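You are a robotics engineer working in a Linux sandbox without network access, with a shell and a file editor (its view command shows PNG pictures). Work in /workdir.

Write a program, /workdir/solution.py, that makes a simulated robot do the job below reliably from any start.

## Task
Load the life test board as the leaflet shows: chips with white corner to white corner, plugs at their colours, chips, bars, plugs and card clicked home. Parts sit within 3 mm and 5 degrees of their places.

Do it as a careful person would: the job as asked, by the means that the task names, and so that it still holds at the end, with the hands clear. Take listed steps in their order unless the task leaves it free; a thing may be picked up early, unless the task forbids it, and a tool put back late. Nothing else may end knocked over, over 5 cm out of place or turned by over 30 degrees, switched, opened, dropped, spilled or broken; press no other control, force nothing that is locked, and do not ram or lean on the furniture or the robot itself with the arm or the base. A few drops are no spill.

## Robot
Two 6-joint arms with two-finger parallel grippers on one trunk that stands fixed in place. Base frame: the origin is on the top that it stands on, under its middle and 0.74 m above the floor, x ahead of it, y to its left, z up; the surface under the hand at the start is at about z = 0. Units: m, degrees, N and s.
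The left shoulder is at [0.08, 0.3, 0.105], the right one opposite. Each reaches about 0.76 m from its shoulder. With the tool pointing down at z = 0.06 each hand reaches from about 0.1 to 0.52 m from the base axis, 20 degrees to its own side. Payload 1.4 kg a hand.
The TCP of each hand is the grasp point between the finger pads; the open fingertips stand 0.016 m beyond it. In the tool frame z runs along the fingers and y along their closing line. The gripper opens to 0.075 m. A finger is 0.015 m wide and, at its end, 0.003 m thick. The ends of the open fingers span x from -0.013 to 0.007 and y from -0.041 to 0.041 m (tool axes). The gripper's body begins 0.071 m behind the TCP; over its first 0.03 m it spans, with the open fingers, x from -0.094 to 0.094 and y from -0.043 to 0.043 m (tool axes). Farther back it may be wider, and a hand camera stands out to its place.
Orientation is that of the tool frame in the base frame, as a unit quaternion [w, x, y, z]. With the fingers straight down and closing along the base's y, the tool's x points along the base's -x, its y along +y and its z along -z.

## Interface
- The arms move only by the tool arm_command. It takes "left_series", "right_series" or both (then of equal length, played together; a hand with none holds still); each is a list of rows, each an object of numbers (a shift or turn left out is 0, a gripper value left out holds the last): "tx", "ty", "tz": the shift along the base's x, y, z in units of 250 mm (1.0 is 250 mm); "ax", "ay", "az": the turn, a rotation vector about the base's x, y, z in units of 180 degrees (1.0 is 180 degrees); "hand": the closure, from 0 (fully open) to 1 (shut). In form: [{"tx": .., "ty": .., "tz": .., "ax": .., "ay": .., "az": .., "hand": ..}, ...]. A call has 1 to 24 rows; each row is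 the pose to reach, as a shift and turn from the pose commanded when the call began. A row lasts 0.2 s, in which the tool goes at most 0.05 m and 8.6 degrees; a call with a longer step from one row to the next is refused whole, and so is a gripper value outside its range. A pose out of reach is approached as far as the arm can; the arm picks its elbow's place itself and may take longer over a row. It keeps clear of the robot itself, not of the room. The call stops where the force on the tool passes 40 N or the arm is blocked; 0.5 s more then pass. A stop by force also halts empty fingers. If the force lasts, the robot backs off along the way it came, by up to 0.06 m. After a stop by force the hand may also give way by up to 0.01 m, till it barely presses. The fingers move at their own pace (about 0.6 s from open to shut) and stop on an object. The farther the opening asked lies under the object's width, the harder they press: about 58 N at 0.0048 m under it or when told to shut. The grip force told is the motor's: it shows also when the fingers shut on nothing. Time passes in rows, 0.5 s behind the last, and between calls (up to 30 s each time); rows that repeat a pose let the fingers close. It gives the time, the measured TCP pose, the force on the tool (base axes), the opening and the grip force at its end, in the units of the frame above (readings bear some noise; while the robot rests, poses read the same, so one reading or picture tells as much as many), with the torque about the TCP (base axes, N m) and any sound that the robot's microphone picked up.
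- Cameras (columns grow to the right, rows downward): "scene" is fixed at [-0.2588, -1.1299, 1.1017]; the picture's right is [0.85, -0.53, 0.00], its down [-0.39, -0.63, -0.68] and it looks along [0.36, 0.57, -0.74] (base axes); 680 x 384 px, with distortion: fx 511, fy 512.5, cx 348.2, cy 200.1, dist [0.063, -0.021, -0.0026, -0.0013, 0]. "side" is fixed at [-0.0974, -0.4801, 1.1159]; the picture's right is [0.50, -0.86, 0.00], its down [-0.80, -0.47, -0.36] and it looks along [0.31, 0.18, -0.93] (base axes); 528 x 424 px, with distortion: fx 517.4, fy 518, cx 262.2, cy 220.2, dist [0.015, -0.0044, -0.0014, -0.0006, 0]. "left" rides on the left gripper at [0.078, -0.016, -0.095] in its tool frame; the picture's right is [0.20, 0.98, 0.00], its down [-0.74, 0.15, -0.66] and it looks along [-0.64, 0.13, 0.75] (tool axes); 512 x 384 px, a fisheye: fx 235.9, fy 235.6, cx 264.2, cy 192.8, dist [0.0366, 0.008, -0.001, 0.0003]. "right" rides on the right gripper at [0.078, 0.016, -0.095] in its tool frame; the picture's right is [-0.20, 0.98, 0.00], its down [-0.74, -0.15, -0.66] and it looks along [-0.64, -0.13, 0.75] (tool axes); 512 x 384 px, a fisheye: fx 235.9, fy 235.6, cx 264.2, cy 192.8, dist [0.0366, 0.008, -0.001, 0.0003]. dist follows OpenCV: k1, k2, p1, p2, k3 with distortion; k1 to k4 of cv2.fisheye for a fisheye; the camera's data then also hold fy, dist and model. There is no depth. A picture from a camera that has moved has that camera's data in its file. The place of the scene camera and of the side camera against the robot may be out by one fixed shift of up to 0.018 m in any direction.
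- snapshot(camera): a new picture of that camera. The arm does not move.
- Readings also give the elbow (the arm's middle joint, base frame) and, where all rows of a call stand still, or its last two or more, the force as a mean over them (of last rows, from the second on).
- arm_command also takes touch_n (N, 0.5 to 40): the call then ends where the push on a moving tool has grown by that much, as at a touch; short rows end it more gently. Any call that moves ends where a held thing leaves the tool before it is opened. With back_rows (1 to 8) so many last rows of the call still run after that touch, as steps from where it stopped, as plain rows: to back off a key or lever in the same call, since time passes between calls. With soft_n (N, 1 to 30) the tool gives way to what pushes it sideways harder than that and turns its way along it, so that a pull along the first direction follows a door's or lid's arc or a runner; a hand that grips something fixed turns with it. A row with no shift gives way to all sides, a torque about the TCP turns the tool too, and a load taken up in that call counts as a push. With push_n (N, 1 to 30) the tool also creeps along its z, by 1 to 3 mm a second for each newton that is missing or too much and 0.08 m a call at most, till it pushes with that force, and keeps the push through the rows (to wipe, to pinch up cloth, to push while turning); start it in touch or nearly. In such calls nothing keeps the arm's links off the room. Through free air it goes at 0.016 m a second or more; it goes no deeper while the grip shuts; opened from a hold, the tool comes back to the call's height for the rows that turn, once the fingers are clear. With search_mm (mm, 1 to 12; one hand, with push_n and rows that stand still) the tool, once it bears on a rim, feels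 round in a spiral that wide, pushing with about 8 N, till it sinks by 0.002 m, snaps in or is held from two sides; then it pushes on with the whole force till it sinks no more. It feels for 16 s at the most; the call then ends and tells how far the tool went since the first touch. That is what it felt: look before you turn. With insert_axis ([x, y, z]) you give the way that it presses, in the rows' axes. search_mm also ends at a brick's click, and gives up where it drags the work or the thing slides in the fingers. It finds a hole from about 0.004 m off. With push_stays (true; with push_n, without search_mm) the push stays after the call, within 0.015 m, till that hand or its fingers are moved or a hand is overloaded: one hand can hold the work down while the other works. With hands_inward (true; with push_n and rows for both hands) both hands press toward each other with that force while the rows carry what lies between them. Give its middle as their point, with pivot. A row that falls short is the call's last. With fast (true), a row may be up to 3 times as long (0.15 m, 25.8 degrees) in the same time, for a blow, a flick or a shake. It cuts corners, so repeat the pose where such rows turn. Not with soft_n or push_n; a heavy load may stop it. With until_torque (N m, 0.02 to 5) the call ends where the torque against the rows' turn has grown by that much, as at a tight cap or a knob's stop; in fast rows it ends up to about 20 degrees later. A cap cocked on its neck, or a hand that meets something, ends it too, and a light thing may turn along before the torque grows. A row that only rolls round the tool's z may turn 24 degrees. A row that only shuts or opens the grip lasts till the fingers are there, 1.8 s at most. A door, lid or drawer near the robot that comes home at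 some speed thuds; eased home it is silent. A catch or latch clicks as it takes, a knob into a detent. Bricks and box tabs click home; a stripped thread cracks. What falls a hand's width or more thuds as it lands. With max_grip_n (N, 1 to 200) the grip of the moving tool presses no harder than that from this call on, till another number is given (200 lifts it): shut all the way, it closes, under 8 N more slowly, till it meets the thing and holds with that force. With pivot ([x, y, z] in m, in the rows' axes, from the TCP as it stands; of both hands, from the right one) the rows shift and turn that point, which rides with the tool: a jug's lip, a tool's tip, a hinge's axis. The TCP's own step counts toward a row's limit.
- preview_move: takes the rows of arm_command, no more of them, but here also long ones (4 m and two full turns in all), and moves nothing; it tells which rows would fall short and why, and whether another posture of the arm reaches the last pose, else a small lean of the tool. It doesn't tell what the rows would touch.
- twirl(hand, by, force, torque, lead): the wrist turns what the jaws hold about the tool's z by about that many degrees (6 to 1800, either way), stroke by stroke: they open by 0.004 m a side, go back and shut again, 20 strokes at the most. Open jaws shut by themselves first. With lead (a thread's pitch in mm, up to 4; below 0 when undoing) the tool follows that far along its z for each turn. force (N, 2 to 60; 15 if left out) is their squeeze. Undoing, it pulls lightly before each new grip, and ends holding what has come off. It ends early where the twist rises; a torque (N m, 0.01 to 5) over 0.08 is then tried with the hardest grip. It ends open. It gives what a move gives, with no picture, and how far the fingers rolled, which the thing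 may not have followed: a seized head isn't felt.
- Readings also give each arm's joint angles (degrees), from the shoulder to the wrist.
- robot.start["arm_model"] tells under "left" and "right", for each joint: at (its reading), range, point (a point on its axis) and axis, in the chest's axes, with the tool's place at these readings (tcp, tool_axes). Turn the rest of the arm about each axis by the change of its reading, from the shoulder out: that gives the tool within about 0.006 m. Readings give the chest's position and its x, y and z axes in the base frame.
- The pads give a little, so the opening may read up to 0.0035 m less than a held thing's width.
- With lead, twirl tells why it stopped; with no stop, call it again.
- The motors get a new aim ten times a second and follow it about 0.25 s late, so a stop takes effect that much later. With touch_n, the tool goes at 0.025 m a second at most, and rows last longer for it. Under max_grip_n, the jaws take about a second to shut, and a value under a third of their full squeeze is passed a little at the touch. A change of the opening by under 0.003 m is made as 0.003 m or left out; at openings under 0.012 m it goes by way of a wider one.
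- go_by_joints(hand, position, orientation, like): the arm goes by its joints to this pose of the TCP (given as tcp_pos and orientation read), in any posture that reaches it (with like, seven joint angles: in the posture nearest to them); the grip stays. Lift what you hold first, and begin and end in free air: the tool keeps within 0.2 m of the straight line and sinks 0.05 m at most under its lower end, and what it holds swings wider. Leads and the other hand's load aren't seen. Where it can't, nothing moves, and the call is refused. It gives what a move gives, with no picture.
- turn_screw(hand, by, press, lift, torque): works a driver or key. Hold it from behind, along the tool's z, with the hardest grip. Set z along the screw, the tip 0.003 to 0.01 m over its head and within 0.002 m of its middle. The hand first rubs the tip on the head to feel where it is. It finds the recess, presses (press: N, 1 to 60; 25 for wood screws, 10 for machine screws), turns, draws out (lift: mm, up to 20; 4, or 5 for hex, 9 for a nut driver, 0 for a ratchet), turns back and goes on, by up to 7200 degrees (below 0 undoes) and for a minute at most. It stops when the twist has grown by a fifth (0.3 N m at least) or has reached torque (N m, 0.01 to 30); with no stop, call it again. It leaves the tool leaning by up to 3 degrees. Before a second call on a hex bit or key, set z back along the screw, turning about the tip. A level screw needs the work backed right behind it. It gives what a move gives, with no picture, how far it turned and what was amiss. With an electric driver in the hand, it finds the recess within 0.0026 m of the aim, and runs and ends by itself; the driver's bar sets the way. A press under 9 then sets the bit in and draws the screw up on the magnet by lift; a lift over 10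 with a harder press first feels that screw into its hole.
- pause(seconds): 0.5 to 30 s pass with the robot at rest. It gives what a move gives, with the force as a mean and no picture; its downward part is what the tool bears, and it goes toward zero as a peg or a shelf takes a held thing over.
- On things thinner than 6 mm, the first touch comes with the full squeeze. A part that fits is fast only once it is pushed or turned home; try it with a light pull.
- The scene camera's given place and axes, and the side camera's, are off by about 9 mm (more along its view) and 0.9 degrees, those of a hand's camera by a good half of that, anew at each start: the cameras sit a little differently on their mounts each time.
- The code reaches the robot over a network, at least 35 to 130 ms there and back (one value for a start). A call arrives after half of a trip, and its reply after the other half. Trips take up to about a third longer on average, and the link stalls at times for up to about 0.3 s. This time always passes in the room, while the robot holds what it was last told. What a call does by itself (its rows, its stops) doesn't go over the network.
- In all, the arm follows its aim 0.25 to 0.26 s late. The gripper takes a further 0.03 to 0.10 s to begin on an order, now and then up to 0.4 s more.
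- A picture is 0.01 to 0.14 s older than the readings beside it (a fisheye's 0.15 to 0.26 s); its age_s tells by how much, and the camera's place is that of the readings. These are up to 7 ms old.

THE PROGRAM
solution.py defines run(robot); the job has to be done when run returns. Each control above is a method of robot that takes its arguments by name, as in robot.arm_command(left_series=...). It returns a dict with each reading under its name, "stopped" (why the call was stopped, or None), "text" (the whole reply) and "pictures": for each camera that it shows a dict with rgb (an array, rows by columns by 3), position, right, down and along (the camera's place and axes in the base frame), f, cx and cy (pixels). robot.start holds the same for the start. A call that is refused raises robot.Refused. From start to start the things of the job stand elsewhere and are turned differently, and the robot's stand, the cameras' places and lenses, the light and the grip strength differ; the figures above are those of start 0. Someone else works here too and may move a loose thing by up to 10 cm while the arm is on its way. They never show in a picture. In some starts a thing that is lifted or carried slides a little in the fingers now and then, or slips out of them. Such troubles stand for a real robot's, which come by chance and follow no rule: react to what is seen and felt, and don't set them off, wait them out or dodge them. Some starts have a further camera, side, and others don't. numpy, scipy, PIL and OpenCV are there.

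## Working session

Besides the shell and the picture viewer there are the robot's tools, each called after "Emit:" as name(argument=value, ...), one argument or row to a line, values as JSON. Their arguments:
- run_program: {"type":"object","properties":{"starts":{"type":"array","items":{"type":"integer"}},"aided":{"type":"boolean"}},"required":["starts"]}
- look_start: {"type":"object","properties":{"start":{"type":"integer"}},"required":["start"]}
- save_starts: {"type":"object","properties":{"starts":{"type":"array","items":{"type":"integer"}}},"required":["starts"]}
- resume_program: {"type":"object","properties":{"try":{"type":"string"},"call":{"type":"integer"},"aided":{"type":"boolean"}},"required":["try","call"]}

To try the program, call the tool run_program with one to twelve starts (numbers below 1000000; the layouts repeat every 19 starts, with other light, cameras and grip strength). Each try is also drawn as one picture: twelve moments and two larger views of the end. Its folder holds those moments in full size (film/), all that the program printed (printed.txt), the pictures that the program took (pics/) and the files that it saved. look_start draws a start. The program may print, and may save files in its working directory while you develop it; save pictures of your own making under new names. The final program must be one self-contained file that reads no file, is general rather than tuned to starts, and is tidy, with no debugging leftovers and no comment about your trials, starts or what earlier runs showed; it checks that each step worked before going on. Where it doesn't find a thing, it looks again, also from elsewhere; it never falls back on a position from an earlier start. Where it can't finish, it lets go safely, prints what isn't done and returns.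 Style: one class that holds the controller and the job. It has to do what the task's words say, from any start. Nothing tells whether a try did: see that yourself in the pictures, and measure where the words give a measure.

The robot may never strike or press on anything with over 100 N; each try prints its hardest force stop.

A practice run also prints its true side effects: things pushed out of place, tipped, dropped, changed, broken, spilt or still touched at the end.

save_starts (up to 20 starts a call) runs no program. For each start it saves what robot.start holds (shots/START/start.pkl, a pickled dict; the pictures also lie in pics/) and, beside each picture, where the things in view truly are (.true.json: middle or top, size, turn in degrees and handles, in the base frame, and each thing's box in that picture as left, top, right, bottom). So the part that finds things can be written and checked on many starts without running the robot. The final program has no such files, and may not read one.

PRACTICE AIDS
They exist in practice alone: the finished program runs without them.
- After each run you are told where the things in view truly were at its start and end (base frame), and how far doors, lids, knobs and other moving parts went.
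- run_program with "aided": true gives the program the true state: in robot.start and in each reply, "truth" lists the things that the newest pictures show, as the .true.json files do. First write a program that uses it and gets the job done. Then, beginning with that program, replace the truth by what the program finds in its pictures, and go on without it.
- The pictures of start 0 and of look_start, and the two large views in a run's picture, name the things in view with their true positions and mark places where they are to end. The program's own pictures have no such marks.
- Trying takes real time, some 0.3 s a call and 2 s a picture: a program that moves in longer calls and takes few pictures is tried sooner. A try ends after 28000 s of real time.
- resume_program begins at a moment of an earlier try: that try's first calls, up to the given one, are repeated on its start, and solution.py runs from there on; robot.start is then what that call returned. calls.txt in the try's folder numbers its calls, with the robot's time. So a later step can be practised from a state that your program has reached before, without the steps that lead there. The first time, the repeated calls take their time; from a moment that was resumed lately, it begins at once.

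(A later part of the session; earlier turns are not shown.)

```bash
cd /workdir && cat src/a_geom.py src/b_solid.py src/c_models.py
```

```text
"""Loads the life test board: chips, heat sinks, clamp bars, load plugs and the pattern card.

Every part and the board have a shape model whose edges are fitted to the hand cameras' pictures. A part is
picked, regripped on the table if need be, lined up with its seat in the picture, felt in and pressed home.
Poses are 4 x 4 matrices in metres, angles are degrees, and shapes are given in millimetres.
"""
import re
from contextlib import suppress
from functools import lru_cache
from types import SimpleNamespace as Record

import cv2
import numpy as np
from scipy.optimize import least_squares, linear_sum_assignment
from scipy.sparse.csgraph import dijkstra
from scipy.spatial import ConvexHull
from scipy.spatial.transform import Rotation

MM = 0.001
DEG = np.pi / 180


# ---------------------------------------------------------------- poses, singly or in stacks

def pose(rotation=np.eye(3), position=(0, 0, 0)):
    m = np.zeros(np.broadcast_shapes(np.shape(rotation)[:-2], np.shape(position)[:-1]) + (4, 4))
    m[..., :3, :3], m[..., :3, 3], m[..., 3, 3] = rotation, position, 1
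    return m


def shift(x=0.0, y=0.0, z=0.0):
    return pose(position=np.stack(np.broadcast_arrays(x, y, z), -1))


def turn(axis, degrees):
    i, j = {"x": (1, 2), "y": (2, 0), "z": (0, 1)}[axis]
    angle = np.asarray(degrees) * DEG
    m = np.tile(np.eye(4), angle.shape + (1, 1))
    m[..., i, i] = m[..., j, j] = np.cos(angle)
    m[..., j, i], m[..., i, j] = np.sin(angle), -np.sin(angle)
    return m


def inverse(m):
    back = np.swapaxes(m[..., :3, :3], -1, -2)
    return pose(back, -(back @ m[..., :3, 3:])[..., 0])


def apply(m, points):
    """Points moved by a pose, or by each pose of a stack."""
    moved = np.asarray(points) @ np.swapaxes(m[..., :3, :3], -1, -2)
    return moved + (m[..., None, :3, 3] if np.ndim(points) > 1 else m[..., :3, 3])


def unit(v):
    return v / (np.linalg.norm(v, axis=-1, keepdims=True) + 1e-12)


def from_twist(twist):
    """A pose from a shift and a rotation vector."""
    twist = np.array(twist, float)
    return pose(Rotation.from_rotvec(twist[..., 3:]).as_matrix(), twist[..., :3])


def to_twist(m):
    return np.concatenate([m[..., :3, 3], Rotation.from_matrix(m[..., :3, :3]).as_rotvec()], -1)


def between(first, second, shares):
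    """Poses on the straight way from the first to the second."""
    return first @ from_twist(np.multiply.outer(shares, to_twist(inverse(first) @ second)))


def apart(first, second):
    """The distance and the angle between two poses."""
    twist = to_twist(inverse(first) @ second)
    return np.linalg.norm(twist[..., :3], axis=-1), np.linalg.norm(twist[..., 3:], axis=-1) / DEG


def spread(millimetres, degrees):
    """Standard deviations of a twist."""
    return np.r_[np.broadcast_to(millimetres, 3) * MM, np.broadcast_to(degrees, 3) * DEG]


def combinations(*ranges):
    """One array for each range, which together run through all their combinations."""
    return [values.ravel() for values in np.meshgrid(*ranges, indexing="ij")]


# ---------------------------------------------------------------- shapes made of convex solids

def loft(first, second, paint):
    """The solid between two outlines with as many corners each."""
    first, second = np.array(first) * MM, np.array(second) * MM
    corners = np.r_[first, second]
    edges = list(zip(second, np.roll(second, -1, 0)))
    if np.abs(second - first).max() > 0.2 * MM:
        edges += list(zip(first, np.roll(first, -1, 0))) + list(zip(first, second))
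    rim = np.vstack([np.linspace(a, b, 5) for a, b in edges])
    return Record(planes=np.unique(ConvexHull(corners).equations.round(8), axis=0), paint=paint, corners=corners,
                  edges=edges, rim=rim)


def prism(outline, bottom, top, paint):
    return loft(*([(x, y, z) for x, y in outline] for z in (bottom, top)), paint)


def box(x, y, width, depth, bottom, top, paint):
    outline = np.array([[-1, -1], [1, -1], [1, 1], [-1, 1]]) * (width / 2, depth / 2) + (x, y)
    return prism(outline, bottom, top, paint)


def disc(x, y, diameter, bottom, top, paint, sides=8):
    angles = (np.arange(sides) + 0.5) * 2 * np.pi / sides
    radius = diameter / (1 + np.cos(np.pi / sides))
    return prism(np.c_[x + radius * np.cos(angles), y + radius * np.sin(angles)], bottom, top, paint)


def corner_mark(x, y, size, height):
    return prism([[x, y], [x + size, y], [x, y + size]], height, height + 0.05, "white")


def walls(x, y, outer, inner, bottom, top, paint):
    """Four walls round a pocket."""
    thick = (np.array(outer) - inner) / 2
    away = (np.array(outer) + inner) / 4
    return [solid for s in (-1, 1) for solid in (
        box(x + s * away[0], y, thick[0], inner[1], bottom, top, paint),
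        box(x, y + s * away[1], outer[0], thick[1], bottom, top, paint))]


def shape(solids, spacing):
    """Solids joined for ray casting, with points every `spacing` millimetres along their edges."""
    points, tangents, owners = [np.zeros((0, 3))], [np.zeros((0, 3))], []
    for index, solid in enumerate(solids):
        for a, b in solid.edges if solid.paint != "hidden" else ():
            count = max(1, int(np.linalg.norm(b - a) / MM / spacing + 0.37))
            points.append(a + np.outer((np.arange(count) + 0.5) / count, b - a))
            tangents.append(np.tile(unit(b - a), (count, 1)))
            owners += [index] * count
    centres = np.array([(s.corners.min(0) + s.corners.max(0)) / 2 for s in solids])
    corners = np.vstack([s.corners for s in solids])
    return Record(solids=solids, points=np.vstack(points), tangents=np.vstack(tangents), owners=np.array(owners),
                  centres=centres, corners=corners, middle=(corners.min(0) + corners.max(0)) / 2,
                  radii=np.array([np.linalg.norm(s.corners - c, axis=1).max() for s, c in zip(solids, centres)]))


def skin(solids, spacing):
    """Points about `spacing` millimetres apart over the faces of solids."""
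    points = []
    for solid in solids:
        for a, b, c in solid.corners[ConvexHull(solid.corners).simplices]:
            count = int(max(np.linalg.norm(e) for e in (a - b, b - c, c - a)) / MM / spacing * 2) + 1
            u, v = (k / count for k in combinations(range(count + 1), range(count + 1)))
            points.append((a + np.outer(u, b - a) + np.outer(v, c - a))[u + v < 1.001])
    corners = np.vstack([solid.corners for solid in solids])
    points = np.vstack(points)
    first = np.unique(np.round(points / MM / spacing), axis=0, return_index=True)[1]
    return np.r_[np.unique(corners, axis=0), points[first]]


def cast(scene, rays):
    """What rays from the camera meet first. `scene` lists (shape, pose in the camera's frame)."""
    count = len(rays)
    hit = Record(depth=np.full(count, np.inf), item=np.full(count, -1), solid=np.full(count, -1),
                 paint=np.full(count, -1), normal=np.zeros((count, 3)))
    for item, (body, place) in enumerate(scene):
        origin, local = -place[:3, 3] @ place[:3, :3], rays @ place[:3, :3]
        towards = body.centres - origin
        near = (towards ** 2).sum(1) - np.maximum(local @ towards.T, 0) ** 2 < body.radii ** 2
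        for index in np.flatnonzero(near.any(0)):
            solid, chosen = body.solids[index], np.flatnonzero(near[:, index])
            slope = local[chosen] @ solid.planes[:, :3].T
            slope[np.abs(slope) < 1e-12] = 1e-12
            reach = -(solid.planes[:, :3] @ origin + solid.planes[:, 3]) / slope
            entering = np.where(slope < 0, reach, -np.inf)
            depth = entering.max(1)
            met = (depth > 0) & (depth < np.where(slope > 0, reach, np.inf).min(1)) & (depth < hit.depth[chosen])
            chosen = chosen[met]
            hit.depth[chosen], hit.item[chosen], hit.solid[chosen] = depth[met], item, index
            hit.paint[chosen] = PAINT_CODES[solid.paint]
            hit.normal[chosen] = solid.planes[entering[met].argmax(1), :3] @ place[:3, :3].T
    return hit


# ---------------------------------------------------------------- what the things look like

GAMMA = 2.0
# Each paint's tones (see `tone`) lie near a line from its lit to its shaded look. The last triple is the line's width.
PAINTS = {
    "table": [(0.05, 0, 0), (-0.5, 0, 0.02), (0.1, 0.022, 0.04)],
    "green": [(-0.25, -0.28, -0.15), (-0.85, -0.6, 0.15), (-1.7, -0.5, 0.3), (0.15, 0.09, 0.08)],
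    "metal": [(0.06, -0.12, -0.28), (-0.8, -0.03, -0.04), (0.1, 0.022, 0.035)],
    "brown": [(-0.5, 0.2, 0.09), (-1.55, 0.15, 0.4), (0.1, 0.055, 0.07)],
    "blue": [(-0.38, -0.58, -0.82), (-1.3, -0.6, -0.62), (0.15, 0.13, 0.11)],
    "dark": [(-0.92, -0.08, -0.18), (-1.9, -0.1, 0.13), (0.12, 0.05, 0.07)],
    "white": [(0.42, -0.085, -0.21), (-0.5, -0.033, -0.1), (0.09, 0.018, 0.035)],
    "red": [(-0.47, 0.9, -0.11), (-1.35, 0.8, 0.22), (0.12, 0.1, 0.07)],
    "yellow": [(-0.08, 0.1, 0.85), (-0.95, 0.17, 1.2), (0.12, 0.035, 0.18)],
    "orange": [(-0.22, 0.51, 0.5), (-1.15, 0.58, 0.9), (0.1, 0.055, 0.13)],
    "purple": [(-0.33, 0.07, -0.31), (-1.2, 0.05, -0.15), (0.1, 0.035, 0.06)],
    "paper": [(0.1, -0.07, -0.17), (-0.3, -0.05, -0.12), (0.1, 0.022, 0.04)],
}
PAINT_CODES = {name: code for code, name in enumerate(["hidden", "any", *PAINTS], -2)}

PCB = 17.6                      # the circuit board's face over the table
STATIONS = (-80, 0, 80)         # along the board
SOCKET_Y, PLUG_Y, LABEL_Y, SLOT_X, POST_Y, POST_TOP = 16, -51, -66, 134, 35, PCB + 55


def board_shape():
    solids = [box(0, 0, 318, 158, 0, PCB - 1.8, "metal"), box(0, 0, 308, 148, PCB - 1.8, PCB, "green")]
    for x in STATIONS:
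        solids += walls(x, SOCKET_Y, (51.6, 51.6), (35.2, 35.2), PCB, PCB + 9, "brown")
        solids += walls(x, PLUG_Y, (27.6, 15.8), (21.2, 9.2), PCB, PCB + 8, "dark")
        solids += [box(x, SOCKET_Y, 35.2, 35.2, PCB, PCB + 4.5, "brown"),
                   corner_mark(x - 25.8, SOCKET_Y - 25.8, 9.7, PCB + 9), corner_mark(x - 34, SOCKET_Y - 34, 15, PCB),
                   box(x, LABEL_Y, 30, 8, PCB, PCB + 0.05, "any")]
        solids += [disc(x, SOCKET_Y + y, 5.5, PCB, POST_TOP, "hidden") for y in (-POST_Y, POST_Y)]
    return shape(solids + walls(SLOT_X, SOCKET_Y, (13.6, 79.6), (3.2, 61.2), PCB, PCB + 10, "blue"), 3)


def finger_solids(sign, opening):
    """One finger in the tool's frame. Each section: z, back edge, gap, thickness at the front and at the back."""
    sections = [(16, -5.2, 0, 3, 3), (-11.2, -28.5, 0.6, 7.6, 4), (-49.3, -63, 3.4, 23.4, 8), (-60, -90, 3.4, 23.4, 8)]
    rings = [[(x, sign * (opening / 2 + y), z) for x, y in ((7.1, gap), (7.1, front), (edge, back), (edge, gap))]
             for z, edge, gap, front, back in sections]
    return [loft(upper, lower, paint) for lower, upper, paint in zip(rings, rings[1:], ("dark", "dark", "hidden"))]


@lru_cache(maxsize=None)
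def hand_shape(opening):
    """The gripper as its own camera sees it, at an opening in millimetres."""
    return shape(finger_solids(1, opening) + finger_solids(-1, opening) + [box(-42, 0, 100, 130, -130, -60, "hidden")], 2)


def grips(frame, width, depths, slides=(0,), tilt=56, flush=False):
    """Poses of the tool that close along a frame's y, with the fingertips one of `depths` beyond its origin.

    If `flush`, the lower corner of leaning fingertips goes no deeper than that.
    """
    back, pitch, depth, slide = combinations((0, 180), [p for p in np.arange(-16, 17) * 6.9 if abs(p) < tilt], depths, slides)
    lift = flush * 5.5 * np.abs(np.sin(pitch * DEG))
    tools = frame @ shift(slide * MM, 0, lift * MM) @ turn("z", back) @ turn("y", 180 - pitch) @ shift(-MM, 0, (depth - 16) * MM)
    return tools, np.full(len(tools), width), 0.15 * (max(depths) - depth) + np.abs(slide) / 30 + lift / 2


def across(height, roll=0):
    """The frame for grips across a part's x, from above or, with a roll, from a side or from below."""
    return shift(z=height * MM) @ turn("y", roll) @ turn("z", 90)


def tipped(corners, axis, degrees, lift):
    """The pose of a part that is tipped up about an edge of its foot and lifted."""
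    edge = corners[apply(turn(axis, degrees), corners)[:, 2].argmin()]
    return shift(*edge[:2], lift * MM) @ turn(axis, degrees) @ shift(*-edge)


def part_kind(name, paint, solids, rests, seats, ways_to_grip, mouth, falls, leans=(), dip=5, entry=0, catch=0,
              looks=1.0, posts=False):
    """A kind of part: the paint it is known by, the ways it rests, its seats on the board and the ways to grip it.

    Its guides, a pocket or `posts`, take it `mouth` over its seat. It is tried there by aiming `dip` lower, and the
    fingers let it go down but for `entry`. A part that clicks stands `catch` over its seat till it is pressed.
    A part with rounded edges `looks` a little smaller than it is.
    After a slip it may lie in one of the `falls`. Let go at one of the `leans`, it tips back onto its foot.
    """
    tools, widths, prices = (np.concatenate(values) for values in zip(*ways_to_grip))
    shown = shape([loft(*np.split(solid.corners / MM * looks, 2), solid.paint) for solid in solids], 1.5)
    leans = [tipped(shown.corners, axis, sign * degrees, lift) for axis, degrees, lift in leans for sign in (-1, 1)]
    return Record(name=name, paint=paint, shape=shown, skin=np.float32(skin(solids, 8)), rests=rests, falls=falls,
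                  leans=np.array(leans), seats=[shift(x * MM, y * MM, (PCB + z) * MM) for x, y, z in seats],
                  mouth=mouth * MM, dip=dip * MM, entry=entry * MM, twins=turn("z", [0] if name == "chip" else [0, 180]),
                  catch=catch * MM, posts=posts, grips=tools, widths=widths, prices=prices)


def resting(lift, axis="x", degrees=0, middle=0):
    """A part's pose on a flat top: turned about a point `middle` over its foot, which comes to lie at `lift`."""
    return shift(z=lift * MM) @ turn(axis, degrees) @ shift(z=-middle * MM)


def post_holes(diameter, height):
    return [disc(0, y, diameter, height, height + 0.05, "any", 12) for y in (-POST_Y, POST_Y)]


def plug_kind(colour):
    return part_kind(colour + " plug", colour, [box(0, 0, 20, 8, 0, 8, "dark"), box(0, 0, 26, 14, 8, 28, colour)],
                     [resting(7, "x", 90, 18), resting(0), resting(4)], [(x, PLUG_Y, 0) for x in STATIONS],
                     [grips(across(21), 26, (0.5, 4, 8), tilt=112), grips(shift(z=21 * MM), 14, (0.5, 4, 8)),
                      *(grips(shift(z=14 * MM) @ turn("x", side), 28, (4,)) for side in (-90, 90)),
                      grips(across(17, 180), 26, (0,))],
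                     mouth=8, falls=[resting(13, "y", 90, 18), resting(28, "x", 180)], dip=8, catch=5.3, looks=0.98)


BOARD = board_shape()
LEAFLET = shape([loft(*([(x, y + dy, z) for x, dy in ((-210, 0), (210, 0), (210, 3), (-210, 3))]
                        for y, z in ((-96, 0), (93, 265))), "paper")], 6)
CHIP = part_kind("chip", "yellow", [box(0, 0, 34, 34, 0, 4.5, "hidden"), box(0, 0, 40, 40, 4.5, 8, "purple"),
                                    box(0, 0, 24, 24, 8, 9, "yellow"), corner_mark(-20, -20, 10.3, 8)],
                 [resting(12), resting(0)], [(x, SOCKET_Y, 5.5) for x in STATIONS],
                 [grips(frame, 40, (0.8,), tilt=36, flush=True) for frame in across(6) @ turn("z", [0, 90])]
                 + [grips(frame, 40, (1.3,), (-10, 10), flush=True) for frame in across(6, 180) @ turn("z", [0, 90])],
                 mouth=3.5, falls=[resting(9, "x", 180)], leans=[("x", 77, 14), ("y", 77, 14)], entry=2.7, catch=0.7, looks=0.992)
SINK = part_kind("heat sink", "blue", [box(0, 0, 44, 86, 0, 5, "blue"), *post_holes(6.8, 5),
                                       *(box(x, 0, 2, 52, 5, 26, "blue") for x in range(-21, 22, 6))],
                 [resting(0)], [(x, SOCKET_Y, 14.5) for x in STATIONS],
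                 [grips(across(16), 44, (8, -3), (0, -11, 11, -20, 20)), grips(across(10, 180), 44, (3,)),
                  *(grips(across(13, side), 26, (-8,)) for side in (-90, 90))],
                 mouth=40.5, falls=[resting(26, "x", 180), resting(22, "y", 90, 13)], leans=[("x", 70, 3), ("y", 50, 2)],
                 posts=True)
BAR = part_kind("clamp bar", "orange", [box(0, 0, 16, 86, 0, 11, "orange"), *post_holes(6.6, 11)],
                [resting(0)], [(x, SOCKET_Y, 40) for x in STATIONS],
                [grips(across(7), 16, (4, 1.5), (0, -14, 14, -26, 26)),
                 *(grips(across(5.5, side), 11, (1,), (0, -20, 20)) for side in (-90, 90))],
                mouth=15, falls=[resting(8, "y", 90, 5.5)], leans=[("y", 38, 8)], catch=1, posts=True)
PLUGS = [plug_kind(colour) for colour in ("white", "yellow", "red")]
CARD = part_kind("pattern card", "white", [box(0, 0, 2, 60, 0, 43, "green"), box(0, 0, 12, 44, 44, 56, "white"),
                                           box(0, 0, 9, 38, 19, 34.5, "dark")],
                 [resting(4)], [(SLOT_X, SOCKET_Y, 0)], [grips(shift(z=50 * MM), 44, (2,), flush=True)],
                 mouth=10, falls=[resting(5, "y", 86.6, 28)], dip=8, catch=6)
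KINDS = [CHIP, SINK, BAR, *PLUGS, CARD]


def is_plug(kind):
    return kind.name.endswith("plug")


def is_upright(part):
    return part.place[2, 2] > 0.9


def middle_of(part):
    return apply(part.place, part.kind.shape.middle)


def foot_height(kind, offset):
    """How high a part's foot stands over its seat: its middle, or its highest corner if it leans."""
    corners = kind.shape.corners
    return max(offset[2, 3], apply(offset, corners[corners[:, 2] == 0])[:, 2].max() - 0.7 * MM)


def levelled(kind, resting_place, seen):
    """A resting pose, slid and turned on its level to where a part is seen."""
    change = seen @ inverse(resting_place)
    middle, goal = apply(resting_place, kind.shape.middle), apply(seen, kind.shape.middle)
    return shift(*goal[:2]) @ turn("z", np.arctan2(change[1, 0], change[0, 0]) / DEG) @ shift(*-middle[:2]) @ resting_place
```

```bash
cd /workdir && cat src/d_vision.py src/e_search.py
```

```text
# ---------------------------------------------------------------- pictures

def project(view, points):
    """Pixels of points given in the camera's frame."""
    x, y, z = points[..., 0], points[..., 1], points[..., 2]
    k = view.dist
    if view.fisheye:
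        radius = np.hypot(x, y) + 1e-12
        angle = np.arctan2(radius, z)
        a2 = angle * angle
        scale = angle * (1 + a2 * (k[0] + a2 * (k[1] + a2 * (k[2] + a2 * k[3])))) / radius
        x, y = x * scale, y * scale
    else:
        x, y = x / np.maximum(z, 1e-3), y / np.maximum(z, 1e-3)
        r2 = np.minimum(x * x + y * y, 2.0)
        scale = 1 + r2 * (k[0] + r2 * (k[1] + r2 * k[4]))
        x, y = (x * scale + 2 * k[2] * x * y + k[3] * (r2 + 2 * x * x),
                y * scale + 2 * k[3] * x * y + k[2] * (r2 + 2 * y * y))
    return np.stack([x, y], -1) * view.focal + view.centre


def rays_of(view, pixels):
    """Unit rays in the camera's frame through pixels."""
    aim = flat = (np.asarray(pixels, float) - view.centre) / view.focal
    for _ in range(7):
        if view.fisheye:
            angle = np.linalg.norm(flat, axis=-1, keepdims=True)
            rays = np.concatenate([unit(flat) * np.sin(angle), np.cos(angle)], -1)
        else:
            rays = unit(np.concatenate([flat, np.ones_like(flat[..., :1])], -1))
        flat = flat + 0.9 * (aim - (project(view, rays) - view.centre) / view.focal)
    return rays


def sample(image, pixels, method=cv2.INTER_LINEAR):
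    """Values of an image at pixels in an array of any shape; nothing outside it. Bytes count from 0 to 1."""
    flat = pixels.reshape(-1, 2).astype(np.float32)
    padded = np.r_[flat, np.zeros((1024 - len(flat) % 1024, 2), np.float32)].reshape(-1, 1024, 2)
    values = cv2.remap(image, padded, None, method) / np.float32(255 if image.dtype == np.uint8 else 1)
    return values.reshape(-1, *image.shape[2:])[:len(flat)].reshape(*pixels.shape[:-1], *image.shape[2:])


def tone(rgb, table):
    """Brightness, red against green and green against blue, all relative to the table's colour."""
    r, g, b = np.moveaxis(np.log(rgb / table + 0.06) - np.log(1.06), -1, 0)
    return np.stack([(r + g + b) / 3, r - g, g - b], -1)


def make_view(picture, place):
    """A picture ready for use, taken by a camera at `place`: each pixel has a share of each paint."""
    rgb = picture["rgb"].astype(np.float32)
    view = Record(place=place, focal=np.array([picture["f"], picture.get("fy", picture["f"])]),
                  centre=np.array([picture["cx"], picture["cy"]]), fisheye=picture.get("model") == "fisheye",
                  dist=np.array(picture.get("dist", np.zeros(5))), blockers=[])
    grid = np.stack(np.meshgrid(np.arange(rgb.shape[1]), np.arange(rgb.shape[0])), -1)
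    view.usable = np.ones(rgb.shape[:2], np.float32)
    if view.fisheye:
        view.usable[np.linalg.norm(grid - view.centre, axis=-1) > 250] = 0
    view.usable[:2] = view.usable[-2:] = view.usable[:, :2] = view.usable[:, -2:] = 0
    smooth = cv2.GaussianBlur(rgb, (0, 0), 0.6)
    view.table = table_colour(view, smooth[::4, ::4], grid[::4, ::4])
    view.light = (rgb / np.float32(view.table[1])) ** GAMMA
    tones = tone(smooth, view.table).astype(np.float32)
    likeness = np.array([paint_likeness(tones, *np.float32(line)) for line in PAINTS.values()])
    view.shares = np.uint8(255.5 * (likeness / (likeness.max(0) + np.float32(0.005))) ** 2)
    view.bright = tones[..., 0] > 0.15
    return view


def paint_likeness(tones, *line):
    """Up to 1 for tones on a paint's line, which is twice as wide at its shaded end."""
    *line, width = line
    least = np.inf
    for first, second in zip(line, line[1:]):
        way, offset = (second - first) / width, (tones - first) / width
        along = offset @ way
        share = np.clip(along / (way @ way), 0, 1)
        gap = np.einsum("...i,...i", offset, offset) - share * (2 * along - share * (way @ way))
        least = np.minimum(least, gap / (1 + share) ** 2)
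    return (1 + least / 6) ** np.float32(-4)


def table_colour(view, rgb, pixels):
    """The commonest tan among the pixels that look at the work area."""
    rays = rays_of(view, pixels) @ view.place[:3, :3].T
    spots = view.place[:3, 3] - rays * (view.place[2, 3] / np.minimum(rays[..., 2:], -1e-3))
    tan = (np.abs(tone(rgb, np.array([1.14, 1, 0.65]) * rgb[..., 1:2] + 1e-3)[..., 1:]) < (0.12, 0.2)).all(-1)
    tan &= rgb[..., 1] > 55
    near = tan & (np.abs(spots[..., 0] - 0.25) < 0.25) & (np.abs(spots[..., 1]) < 0.7)
    colours = rgb[near if near.sum() > 100 else tan if tan.any() else ~tan]
    colour = np.median(colours, 0)
    for _ in range(3):
        close = (np.abs(tone(colours, colour)) < (0.2, 0.05, 0.08)).all(-1)
        colour = np.median(colours[close], 0) if close.any() else colour
    return colour


def open_share(view, paints):
    """Each pixel's share of some paints, where the fingers aren't in the way."""
    return view.shares[[PAINT_CODES[paint] for paint in paints]].sum(0, np.float32) * view.open / 255


def share_of(view, paints, pixels):
    """For each row of pixels, the share of that row's paint."""
    shares = np.zeros(pixels.shape[:-1], np.float32)
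    for paint in np.unique(paints[paints >= 0]):
        shares[paints == paint] = sample(view.shares[paint], pixels[paints == paint])
    return shares


def visible_edges(view, body, place, others, clear=2.0):
    """The edge points of a shape that show in the picture, with the paint on each side. Sharp steps are `lone`."""
    points = apply(place, body.points)
    pixels = project(view, points)
    along = project(view, points + 1e-4 * body.tangents @ place[:3, :3].T) - pixels
    chosen = np.flatnonzero((sample(view.usable, pixels) > 0.99) & (np.linalg.norm(along, axis=1) > 0.01))
    across = unit(along[chosen])[:, ::-1] * (1, -1)
    probes = pixels[chosen, None] + across[:, None] * np.array([-clear, -0.25, 0.25, clear])[:, None]
    hit = cast([(body, place)] + others + view.blockers, rays_of(view, probes.reshape(-1, 2)))
    depth, item, solid, paint = (v.reshape(-1, 4) for v in (hit.depth, hit.item, hit.solid, hit.paint))
    normal = hit.normal.reshape(-1, 4, 3)
    alike = (paint[:, 1:] == paint[:, :-1]) & (np.abs(normal[:, 1:] - normal[:, :-1]).sum(-1) < 0.3)
    distance = np.linalg.norm(points[chosen], axis=1)
    own = (item[:, 1:3] == 0) & (solid[:, 1:3] == body.owners[chosen, None])
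    good = (own & (np.abs(depth[:, 1:3] - distance[:, None]) < 0.015 * distance[:, None])).any(1)
    good &= (depth[:, 1:3].min(1) > 0.985 * distance) & (paint != -2).all(1) & ~alike[:, 1]
    rounded = (own & (paint[:, 1:3] == PAINT_CODES["metal"])).any(1)
    return Record(index=chosen[good], paints=paint[good][:, 1:3], lone=(alike[:, 0] & alike[:, 2] & ~rounded)[good])


def find_edges(view, pixels, across, edges, reach):
    """How far each edge lies from its pixel along `across`, and how clearly it shows there."""
    steps = np.arange(-reach - 2.5, reach + 2.6, 0.5)
    line = pixels[:, None] + across[:, None] * steps[:, None]
    offsets = steps[5:-5]

    def sides(profile):
        means = (profile[:, :-3] + profile[:, 1:-2] + profile[:, 2:-1] + profile[:, 3:]) / 4
        return means[:, :len(offsets)], means[:, -len(offsets):]

    if reach > 2:
        first = sides(share_of(view, edges.paints[:, 0], line))
        second = sides(share_of(view, edges.paints[:, 1], line))
        known = np.maximum((edges.paints >= 0).sum(1, keepdims=True), 1)
        score = (first[0] - first[1] + second[1] - second[0]) / known
        best = (score * np.exp(-0.5 * (offsets / reach) ** 2)).argmax(1)
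        return offsets[best], np.clip(score[np.arange(len(best)), best] - 0.15, 0, 0.5) * 2
    along = across[:, None, ::-1] * (1, -1)
    profile = sum(sample(view.light, line + k * along, cv2.INTER_CUBIC) for k in (-1, 0, 1)) / 3
    slope = profile[:, 6:-4] - profile[:, 4:-6] + profile[:, 7:-3] - profile[:, 3:-7]
    strength = np.linalg.norm(slope, axis=-1)
    best = (strength[:, 1:-1] * np.exp(-0.125 * (offsets[1:-1] / reach) ** 2)).argmax(1) + 1
    before, peak, after = (strength[np.arange(len(best)), best + k] for k in (-1, 0, 1))
    found = offsets[best] + 0.25 * (after - before) / np.maximum(2 * peak - before - after, 1e-6)
    clear = (peak >= before) & (peak >= after) & edges.lone
    level = np.linalg.norm(profile[np.arange(len(best)), best + 5], axis=-1) + 0.01
    return np.where(clear, found, 0), clear * np.clip((peak / level ** (1 - 1 / GAMMA) / GAMMA - 0.06) / 0.25, 0, 1)


def fit(view, body, place, sigma, others=(), reaches=(8, 6, 4, 3, 2, 2, 1.5), prior=None):
    """The pose in the camera's frame that lays a shape's edges on the picture's.

    It starts at `place` and is drawn towards `prior`, of which `sigma` is the spread in the shape's axes.
    """
    prior = place if prior is None else prior
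    edges, result = None, Record(place=place, matched=0.0, count=0, information=np.zeros((6, 6)))
    for step, reach in enumerate(reaches):
        if step % 2 == 0 or edges is None:
            edges = visible_edges(view, body, place, list(others))
        if len(edges.index) < 8:
            return result
        local, tangents = body.points[edges.index], body.tangents[edges.index]
        pixels = project(view, apply(place, local))
        moved = np.stack([project(view, apply(place, local + 1e-5 * e)) - pixels for e in np.eye(3)], -1) / 1e-5
        across = unit(np.einsum("nij,nj->ni", moved, tangents))[:, ::-1] * (1, -1)
        offsets, weights = find_edges(view, pixels, across, edges, reach)
        slope = np.einsum("ni,nij->nj", across, moved)
        jacobian = np.c_[slope, np.cross(local, slope)]
        gap, twist = to_twist(inverse(place) @ prior), np.zeros(6)
        noise = 0.5 if reach <= 2 else 0.35 * reach
        for scale in (3, 2, 1.4, 1, 1):
            errors = offsets - jacobian @ twist
            robust = weights / (1 + (errors / (scale * noise)) ** 2) ** 2 / noise ** 2
            information = jacobian.T @ (jacobian * robust[:, None])
            twist = np.linalg.solve(information + np.diag(sigma ** -2.0),
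                                    jacobian.T @ (robust * offsets) + gap / sigma ** 2)
        place = place @ from_twist(twist)
        agree = (np.abs(errors) < 0.8) & (weights > 0.1)
        telling = edges.lone & (edges.paints[:, 0] != edges.paints[:, 1])
        result = Record(place=place, matched=agree[telling].mean() if telling.any() else 0.0, count=agree.sum(),
                        information=information, edges=edges, pixels=pixels + across * offsets[:, None],
                        across=across, weights=weights, errors=errors)
    return result


def surface_spots(view, body, place, others=(), limit=400):
    """Points on the seen faces of a shape with their paints, and points just outside its outline.

    White that doesn't face up is marked as shaded, since it may take on the table's colour.
    """
    pixels = project(view, apply(place, body.corners))
    low, high = pixels.min(0), pixels.max(0)
    rim = 0.12 * np.sqrt((high - low).prod()) + 1
    step = np.sqrt((high - low + 2 * rim).prod() / (2 * limit))
    grid = np.stack(np.meshgrid(*(np.arange(a - rim, b + rim, step) for a, b in zip(low, high))), -1)
    rays = rays_of(view, grid.reshape(-1, 2))
    hit = cast([(body, place)] + list(others), rays)
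    inside = (hit.item == 0) & (hit.paint >= 0)
    size = 2 * int(round(rim / step)) + 1
    around = cv2.dilate(inside.reshape(grid.shape[:2]).astype(np.uint8), np.ones((size, size), np.uint8))
    outside = (around.ravel() > 0) & (hit.item < 0)
    back, shaded = inverse(place), (hit.paint == PAINT_CODES["white"]) & (hit.normal @ view.place[2, :3] < 0.4)
    return Record(points=apply(back, rays[inside] * hit.depth[inside, None]), paints=hit.paint[inside], shaded=shaded[inside],
                  outside=apply(back, rays[outside] * np.linalg.norm(apply(place, body.corners.mean(0)))))


def camera_place(picture):
    axes = np.c_[picture["right"], picture["down"], picture["along"]]
    return pose(Rotation.from_matrix(axes).as_matrix(), picture["position"])


# ---------------------------------------------------------------- finding things

SURE, DOUBTFUL = 0.6, 0.42          # scores of a part's fit
NEIGHBOURS = np.array([[0, 0], [2, 0], [-2, 0], [0, 2], [0, -2]])


def outline_mask(view, scene, margin=0):
    """The pixels that shapes cover. `scene` lists (shape, pose in the camera's frame)."""
    mask = np.zeros(view.usable.shape, np.uint8)
    for body, place in scene:
        for solid in body.solids:
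            pixels = np.clip(project(view, apply(place, solid.rim)), -2000, 2000)
            cv2.fillConvexPoly(mask, cv2.convexHull(pixels.round().astype(np.int32)), 1)
    return cv2.dilate(mask, np.ones((2 * margin + 1,) * 2, np.uint8)) > 0


def ground_points(view, pixels, height):
    """Where the rays through pixels meet a level."""
    rays = rays_of(view, pixels) @ view.place[:3, :3].T
    return view.place[:3, 3] + rays * (height - view.place[2, 3]) / np.minimum(rays[..., 2:], -1e-3)


def paint_evidence(view, spots, places, alone=0.0):
    """For poses in the camera's frame: up to 1 if the picture shows the paints there, below 0 if it doesn't.

    `alone` is the weight of having only the table, a dark holder or the bare board round it.
    """
    if len(spots.paints) < 5 or len(spots.outside) < 5:
        return np.zeros(places.shape[:-2])

    def mean_share(paint, pixels):
        return sample(view.shares[paint], pixels) * sample(view.open, pixels)

    counts, score = np.bincount(spots.paints), 0
    for paint in np.flatnonzero(counts):
        pixels = project(view, apply(places, spots.points[spots.paints == paint]))
        evidence = mean_share(paint, pixels) - 0.5 * mean_share(PAINT_CODES["table"], pixels)
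        evidence = np.maximum(evidence, np.where(spots.shaded[spots.paints == paint], 0.3, -1))
        score = score + evidence.mean(-1) * np.sqrt(counts[paint]) / np.sqrt(counts).sum()
    pixels = project(view, apply(places, spots.outside))
    score = score - mean_share(counts.argmax(), pixels).mean(-1)
    if alone:
        plain = np.max([sample(view.shares[PAINT_CODES[name]], pixels) for name in ("table", "dark", "green")], axis=0)
        score = score - alone * (1 - plain).mean(-1)
    return score


def table_places():
    x, y, yaw = combinations(np.arange(-0.15, 0.8, 0.04), np.arange(-0.8, 0.8, 0.04), np.arange(0, 360, 15))
    return shift(x, y) @ turn("z", yaw)


def places_round(places, distance, degrees):
    x, y, yaw = combinations(*[np.linspace(-1, 1, 5)] * 3)
    return (places[..., None, :, :] @ shift(distance * x, distance * y) @ turn("z", degrees * yaw)).reshape(-1, 4, 4)


@lru_cache(maxsize=None)
def face_spots(name, count):
    """Spots on the face of the board or the leaflet."""
    body, slope = {"board": (BOARD, 0), "leaflet": (LEAFLET, 54.5)}[name]
    lens = Record(focal=np.ones(2) * 500, centre=np.zeros(2), dist=np.zeros(5), fisheye=False, place=DOWN)
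    return surface_spots(lens, body, inverse(shift(*body.middle) @ turn("x", slope + 180) @ shift(z=-2)), limit=count)


def find_large(views, name, places):
    """The place near one of those given where pictures show the board or the leaflet, and how clearly."""
    for count, keep, step in ((40, 20, 1), (150, 6, 0.3), (400, 1, 0)):
        scores = sum(paint_evidence(view, face_spots(name, count), np.float32(inverse(view.place) @ places))
                     for view in views)
        places = places_round(places[np.argsort(-scores)[:keep]], 0.025 * step, 8 * step)
    return places[0], scores.max()


def blobs(view, kind):
    """Where patches of a kind's paint lie that have about its size."""
    mask = (view.shares[PAINT_CODES[kind.paint]] > 127) & (view.open > 0) & (view.bright | (kind.paint != "white"))
    count, _, stats, middles = cv2.connectedComponentsWithStats(cv2.morphologyEx(np.uint8(mask), cv2.MORPH_CLOSE, None))
    painted = np.vstack([solid.corners for solid in kind.shape.solids if solid.paint == kind.paint])
    sizes, middle = np.sort(np.ptp(painted, axis=0)), painted.mean(0)
    for index in range(1, count):
        spot = ground_points(view, middles[index], apply(kind.rests[0], middle)[2])
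        distance = np.linalg.norm(spot - view.place[:3, 3])
        area = stats[index, cv2.CC_STAT_AREA] * (distance / view.focal[0]) ** 2
        if stats[index, cv2.CC_STAT_AREA] > 12 and 0.2 < area / sizes[1:].prod() < 2.5:
            yield Record(pixel=middles[index], middle=middle, spot=spot, distance=distance)


def find_part(view, kind, blob, rests):
    """The best pose of a resting part on a patch of its paint, in the base frame, and how well it fits."""
    x, y = (0.004 + blob.distance * 0.005) * np.array(combinations(*[np.linspace(-1, 1, 5)] * 2))
    back, fits = inverse(view.place), []
    for rest in rests:
        guesses = []
        for yaw in range(0, 180 if abs(rest[2, 2]) > 0.9 and len(kind.twins) > 1 else 360, 18):
            middle = apply(turn("z", yaw) @ rest, blob.middle)
            places = shift(x, y) @ shift(*ground_points(view, blob.pixel, middle[2]) - middle) @ turn("z", yaw) @ rest
            spots = surface_spots(view, kind.shape, back @ places[len(x) // 2], view.blockers, 150)
            scores = paint_evidence(view, spots, back @ places, 0.5)
            guesses.append((scores.max(), places[scores.argmax()]))
        guesses.sort(key=lambda guess: -guess[0])
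        for score, place in guesses[:4]:
            if score > max(0.2, guesses[0][0] - 0.12):
                fits.append(fit_resting(view, kind, rest, place))
                fits[-1].score -= 0.06 * (rest is not rests[0])
    return max(fits, key=lambda found: found.score, default=None)


def fit_part(view, kind, place, sigma, others=(), alone=0.0, **terms):
    """As `fit`, with a score for how well both the edges and the paints agree."""
    found = fit(view, kind.shape, place, sigma, others, **terms)
    spots = surface_spots(view, kind.shape, found.place, view.blockers, 600)
    found.evidence = float(paint_evidence(view, spots, found.place, alone))
    found.score = (found.evidence + found.matched) / 2
    return found


def fit_resting(view, kind, rest, place, reaches=(5, 4, 3, 2, 2, 1.5)):
    """Refines the pose of a part that rests on a level top."""
    upright = np.abs(place[2, :3]) > 0.7
    sigma = spread(np.where(upright, 1.5, 8), np.where(upright, 12, 1))
    found = fit_part(view, kind, inverse(view.place) @ place, sigma, alone=0.5, reaches=reaches)
    found.seen = view.place @ found.place
    found.place = levelled(kind, rest, found.seen)
    return found


def refit(view, part, place):
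    """The best fit of a resting part near where it is thought to be, for a camera that may be higher or lower than told."""
    kind, back, middle = part.kind, inverse(view.place), shift(*apply(place, part.kind.shape.middle))
    heights = np.array([0, -4, 4, -8, 8])[:, None]
    places = shift(z=heights * MM) @ places_round(middle, 0.008, 10) @ inverse(middle) @ place
    scores = paint_evidence(view, surface_spots(view, kind.shape, back @ place, view.blockers, 300), back @ places)
    best = np.unravel_index((scores - 0.008 * np.abs(heights)).argmax(), scores.shape)
    return fit_resting(view, kind, part.place, places[best], (7, 5, 4, 3, 2, 2, 1.5))


def in_plain_sight(view, part):
    """Whether a picture from near by has a clear view of where a part is thought to be."""
    points = apply(inverse(view.place) @ part.place, part.kind.skin)
    return np.linalg.norm(points[0]) < 0.3 and sample(view.open, project(view, points)).mean() > 0.6
```

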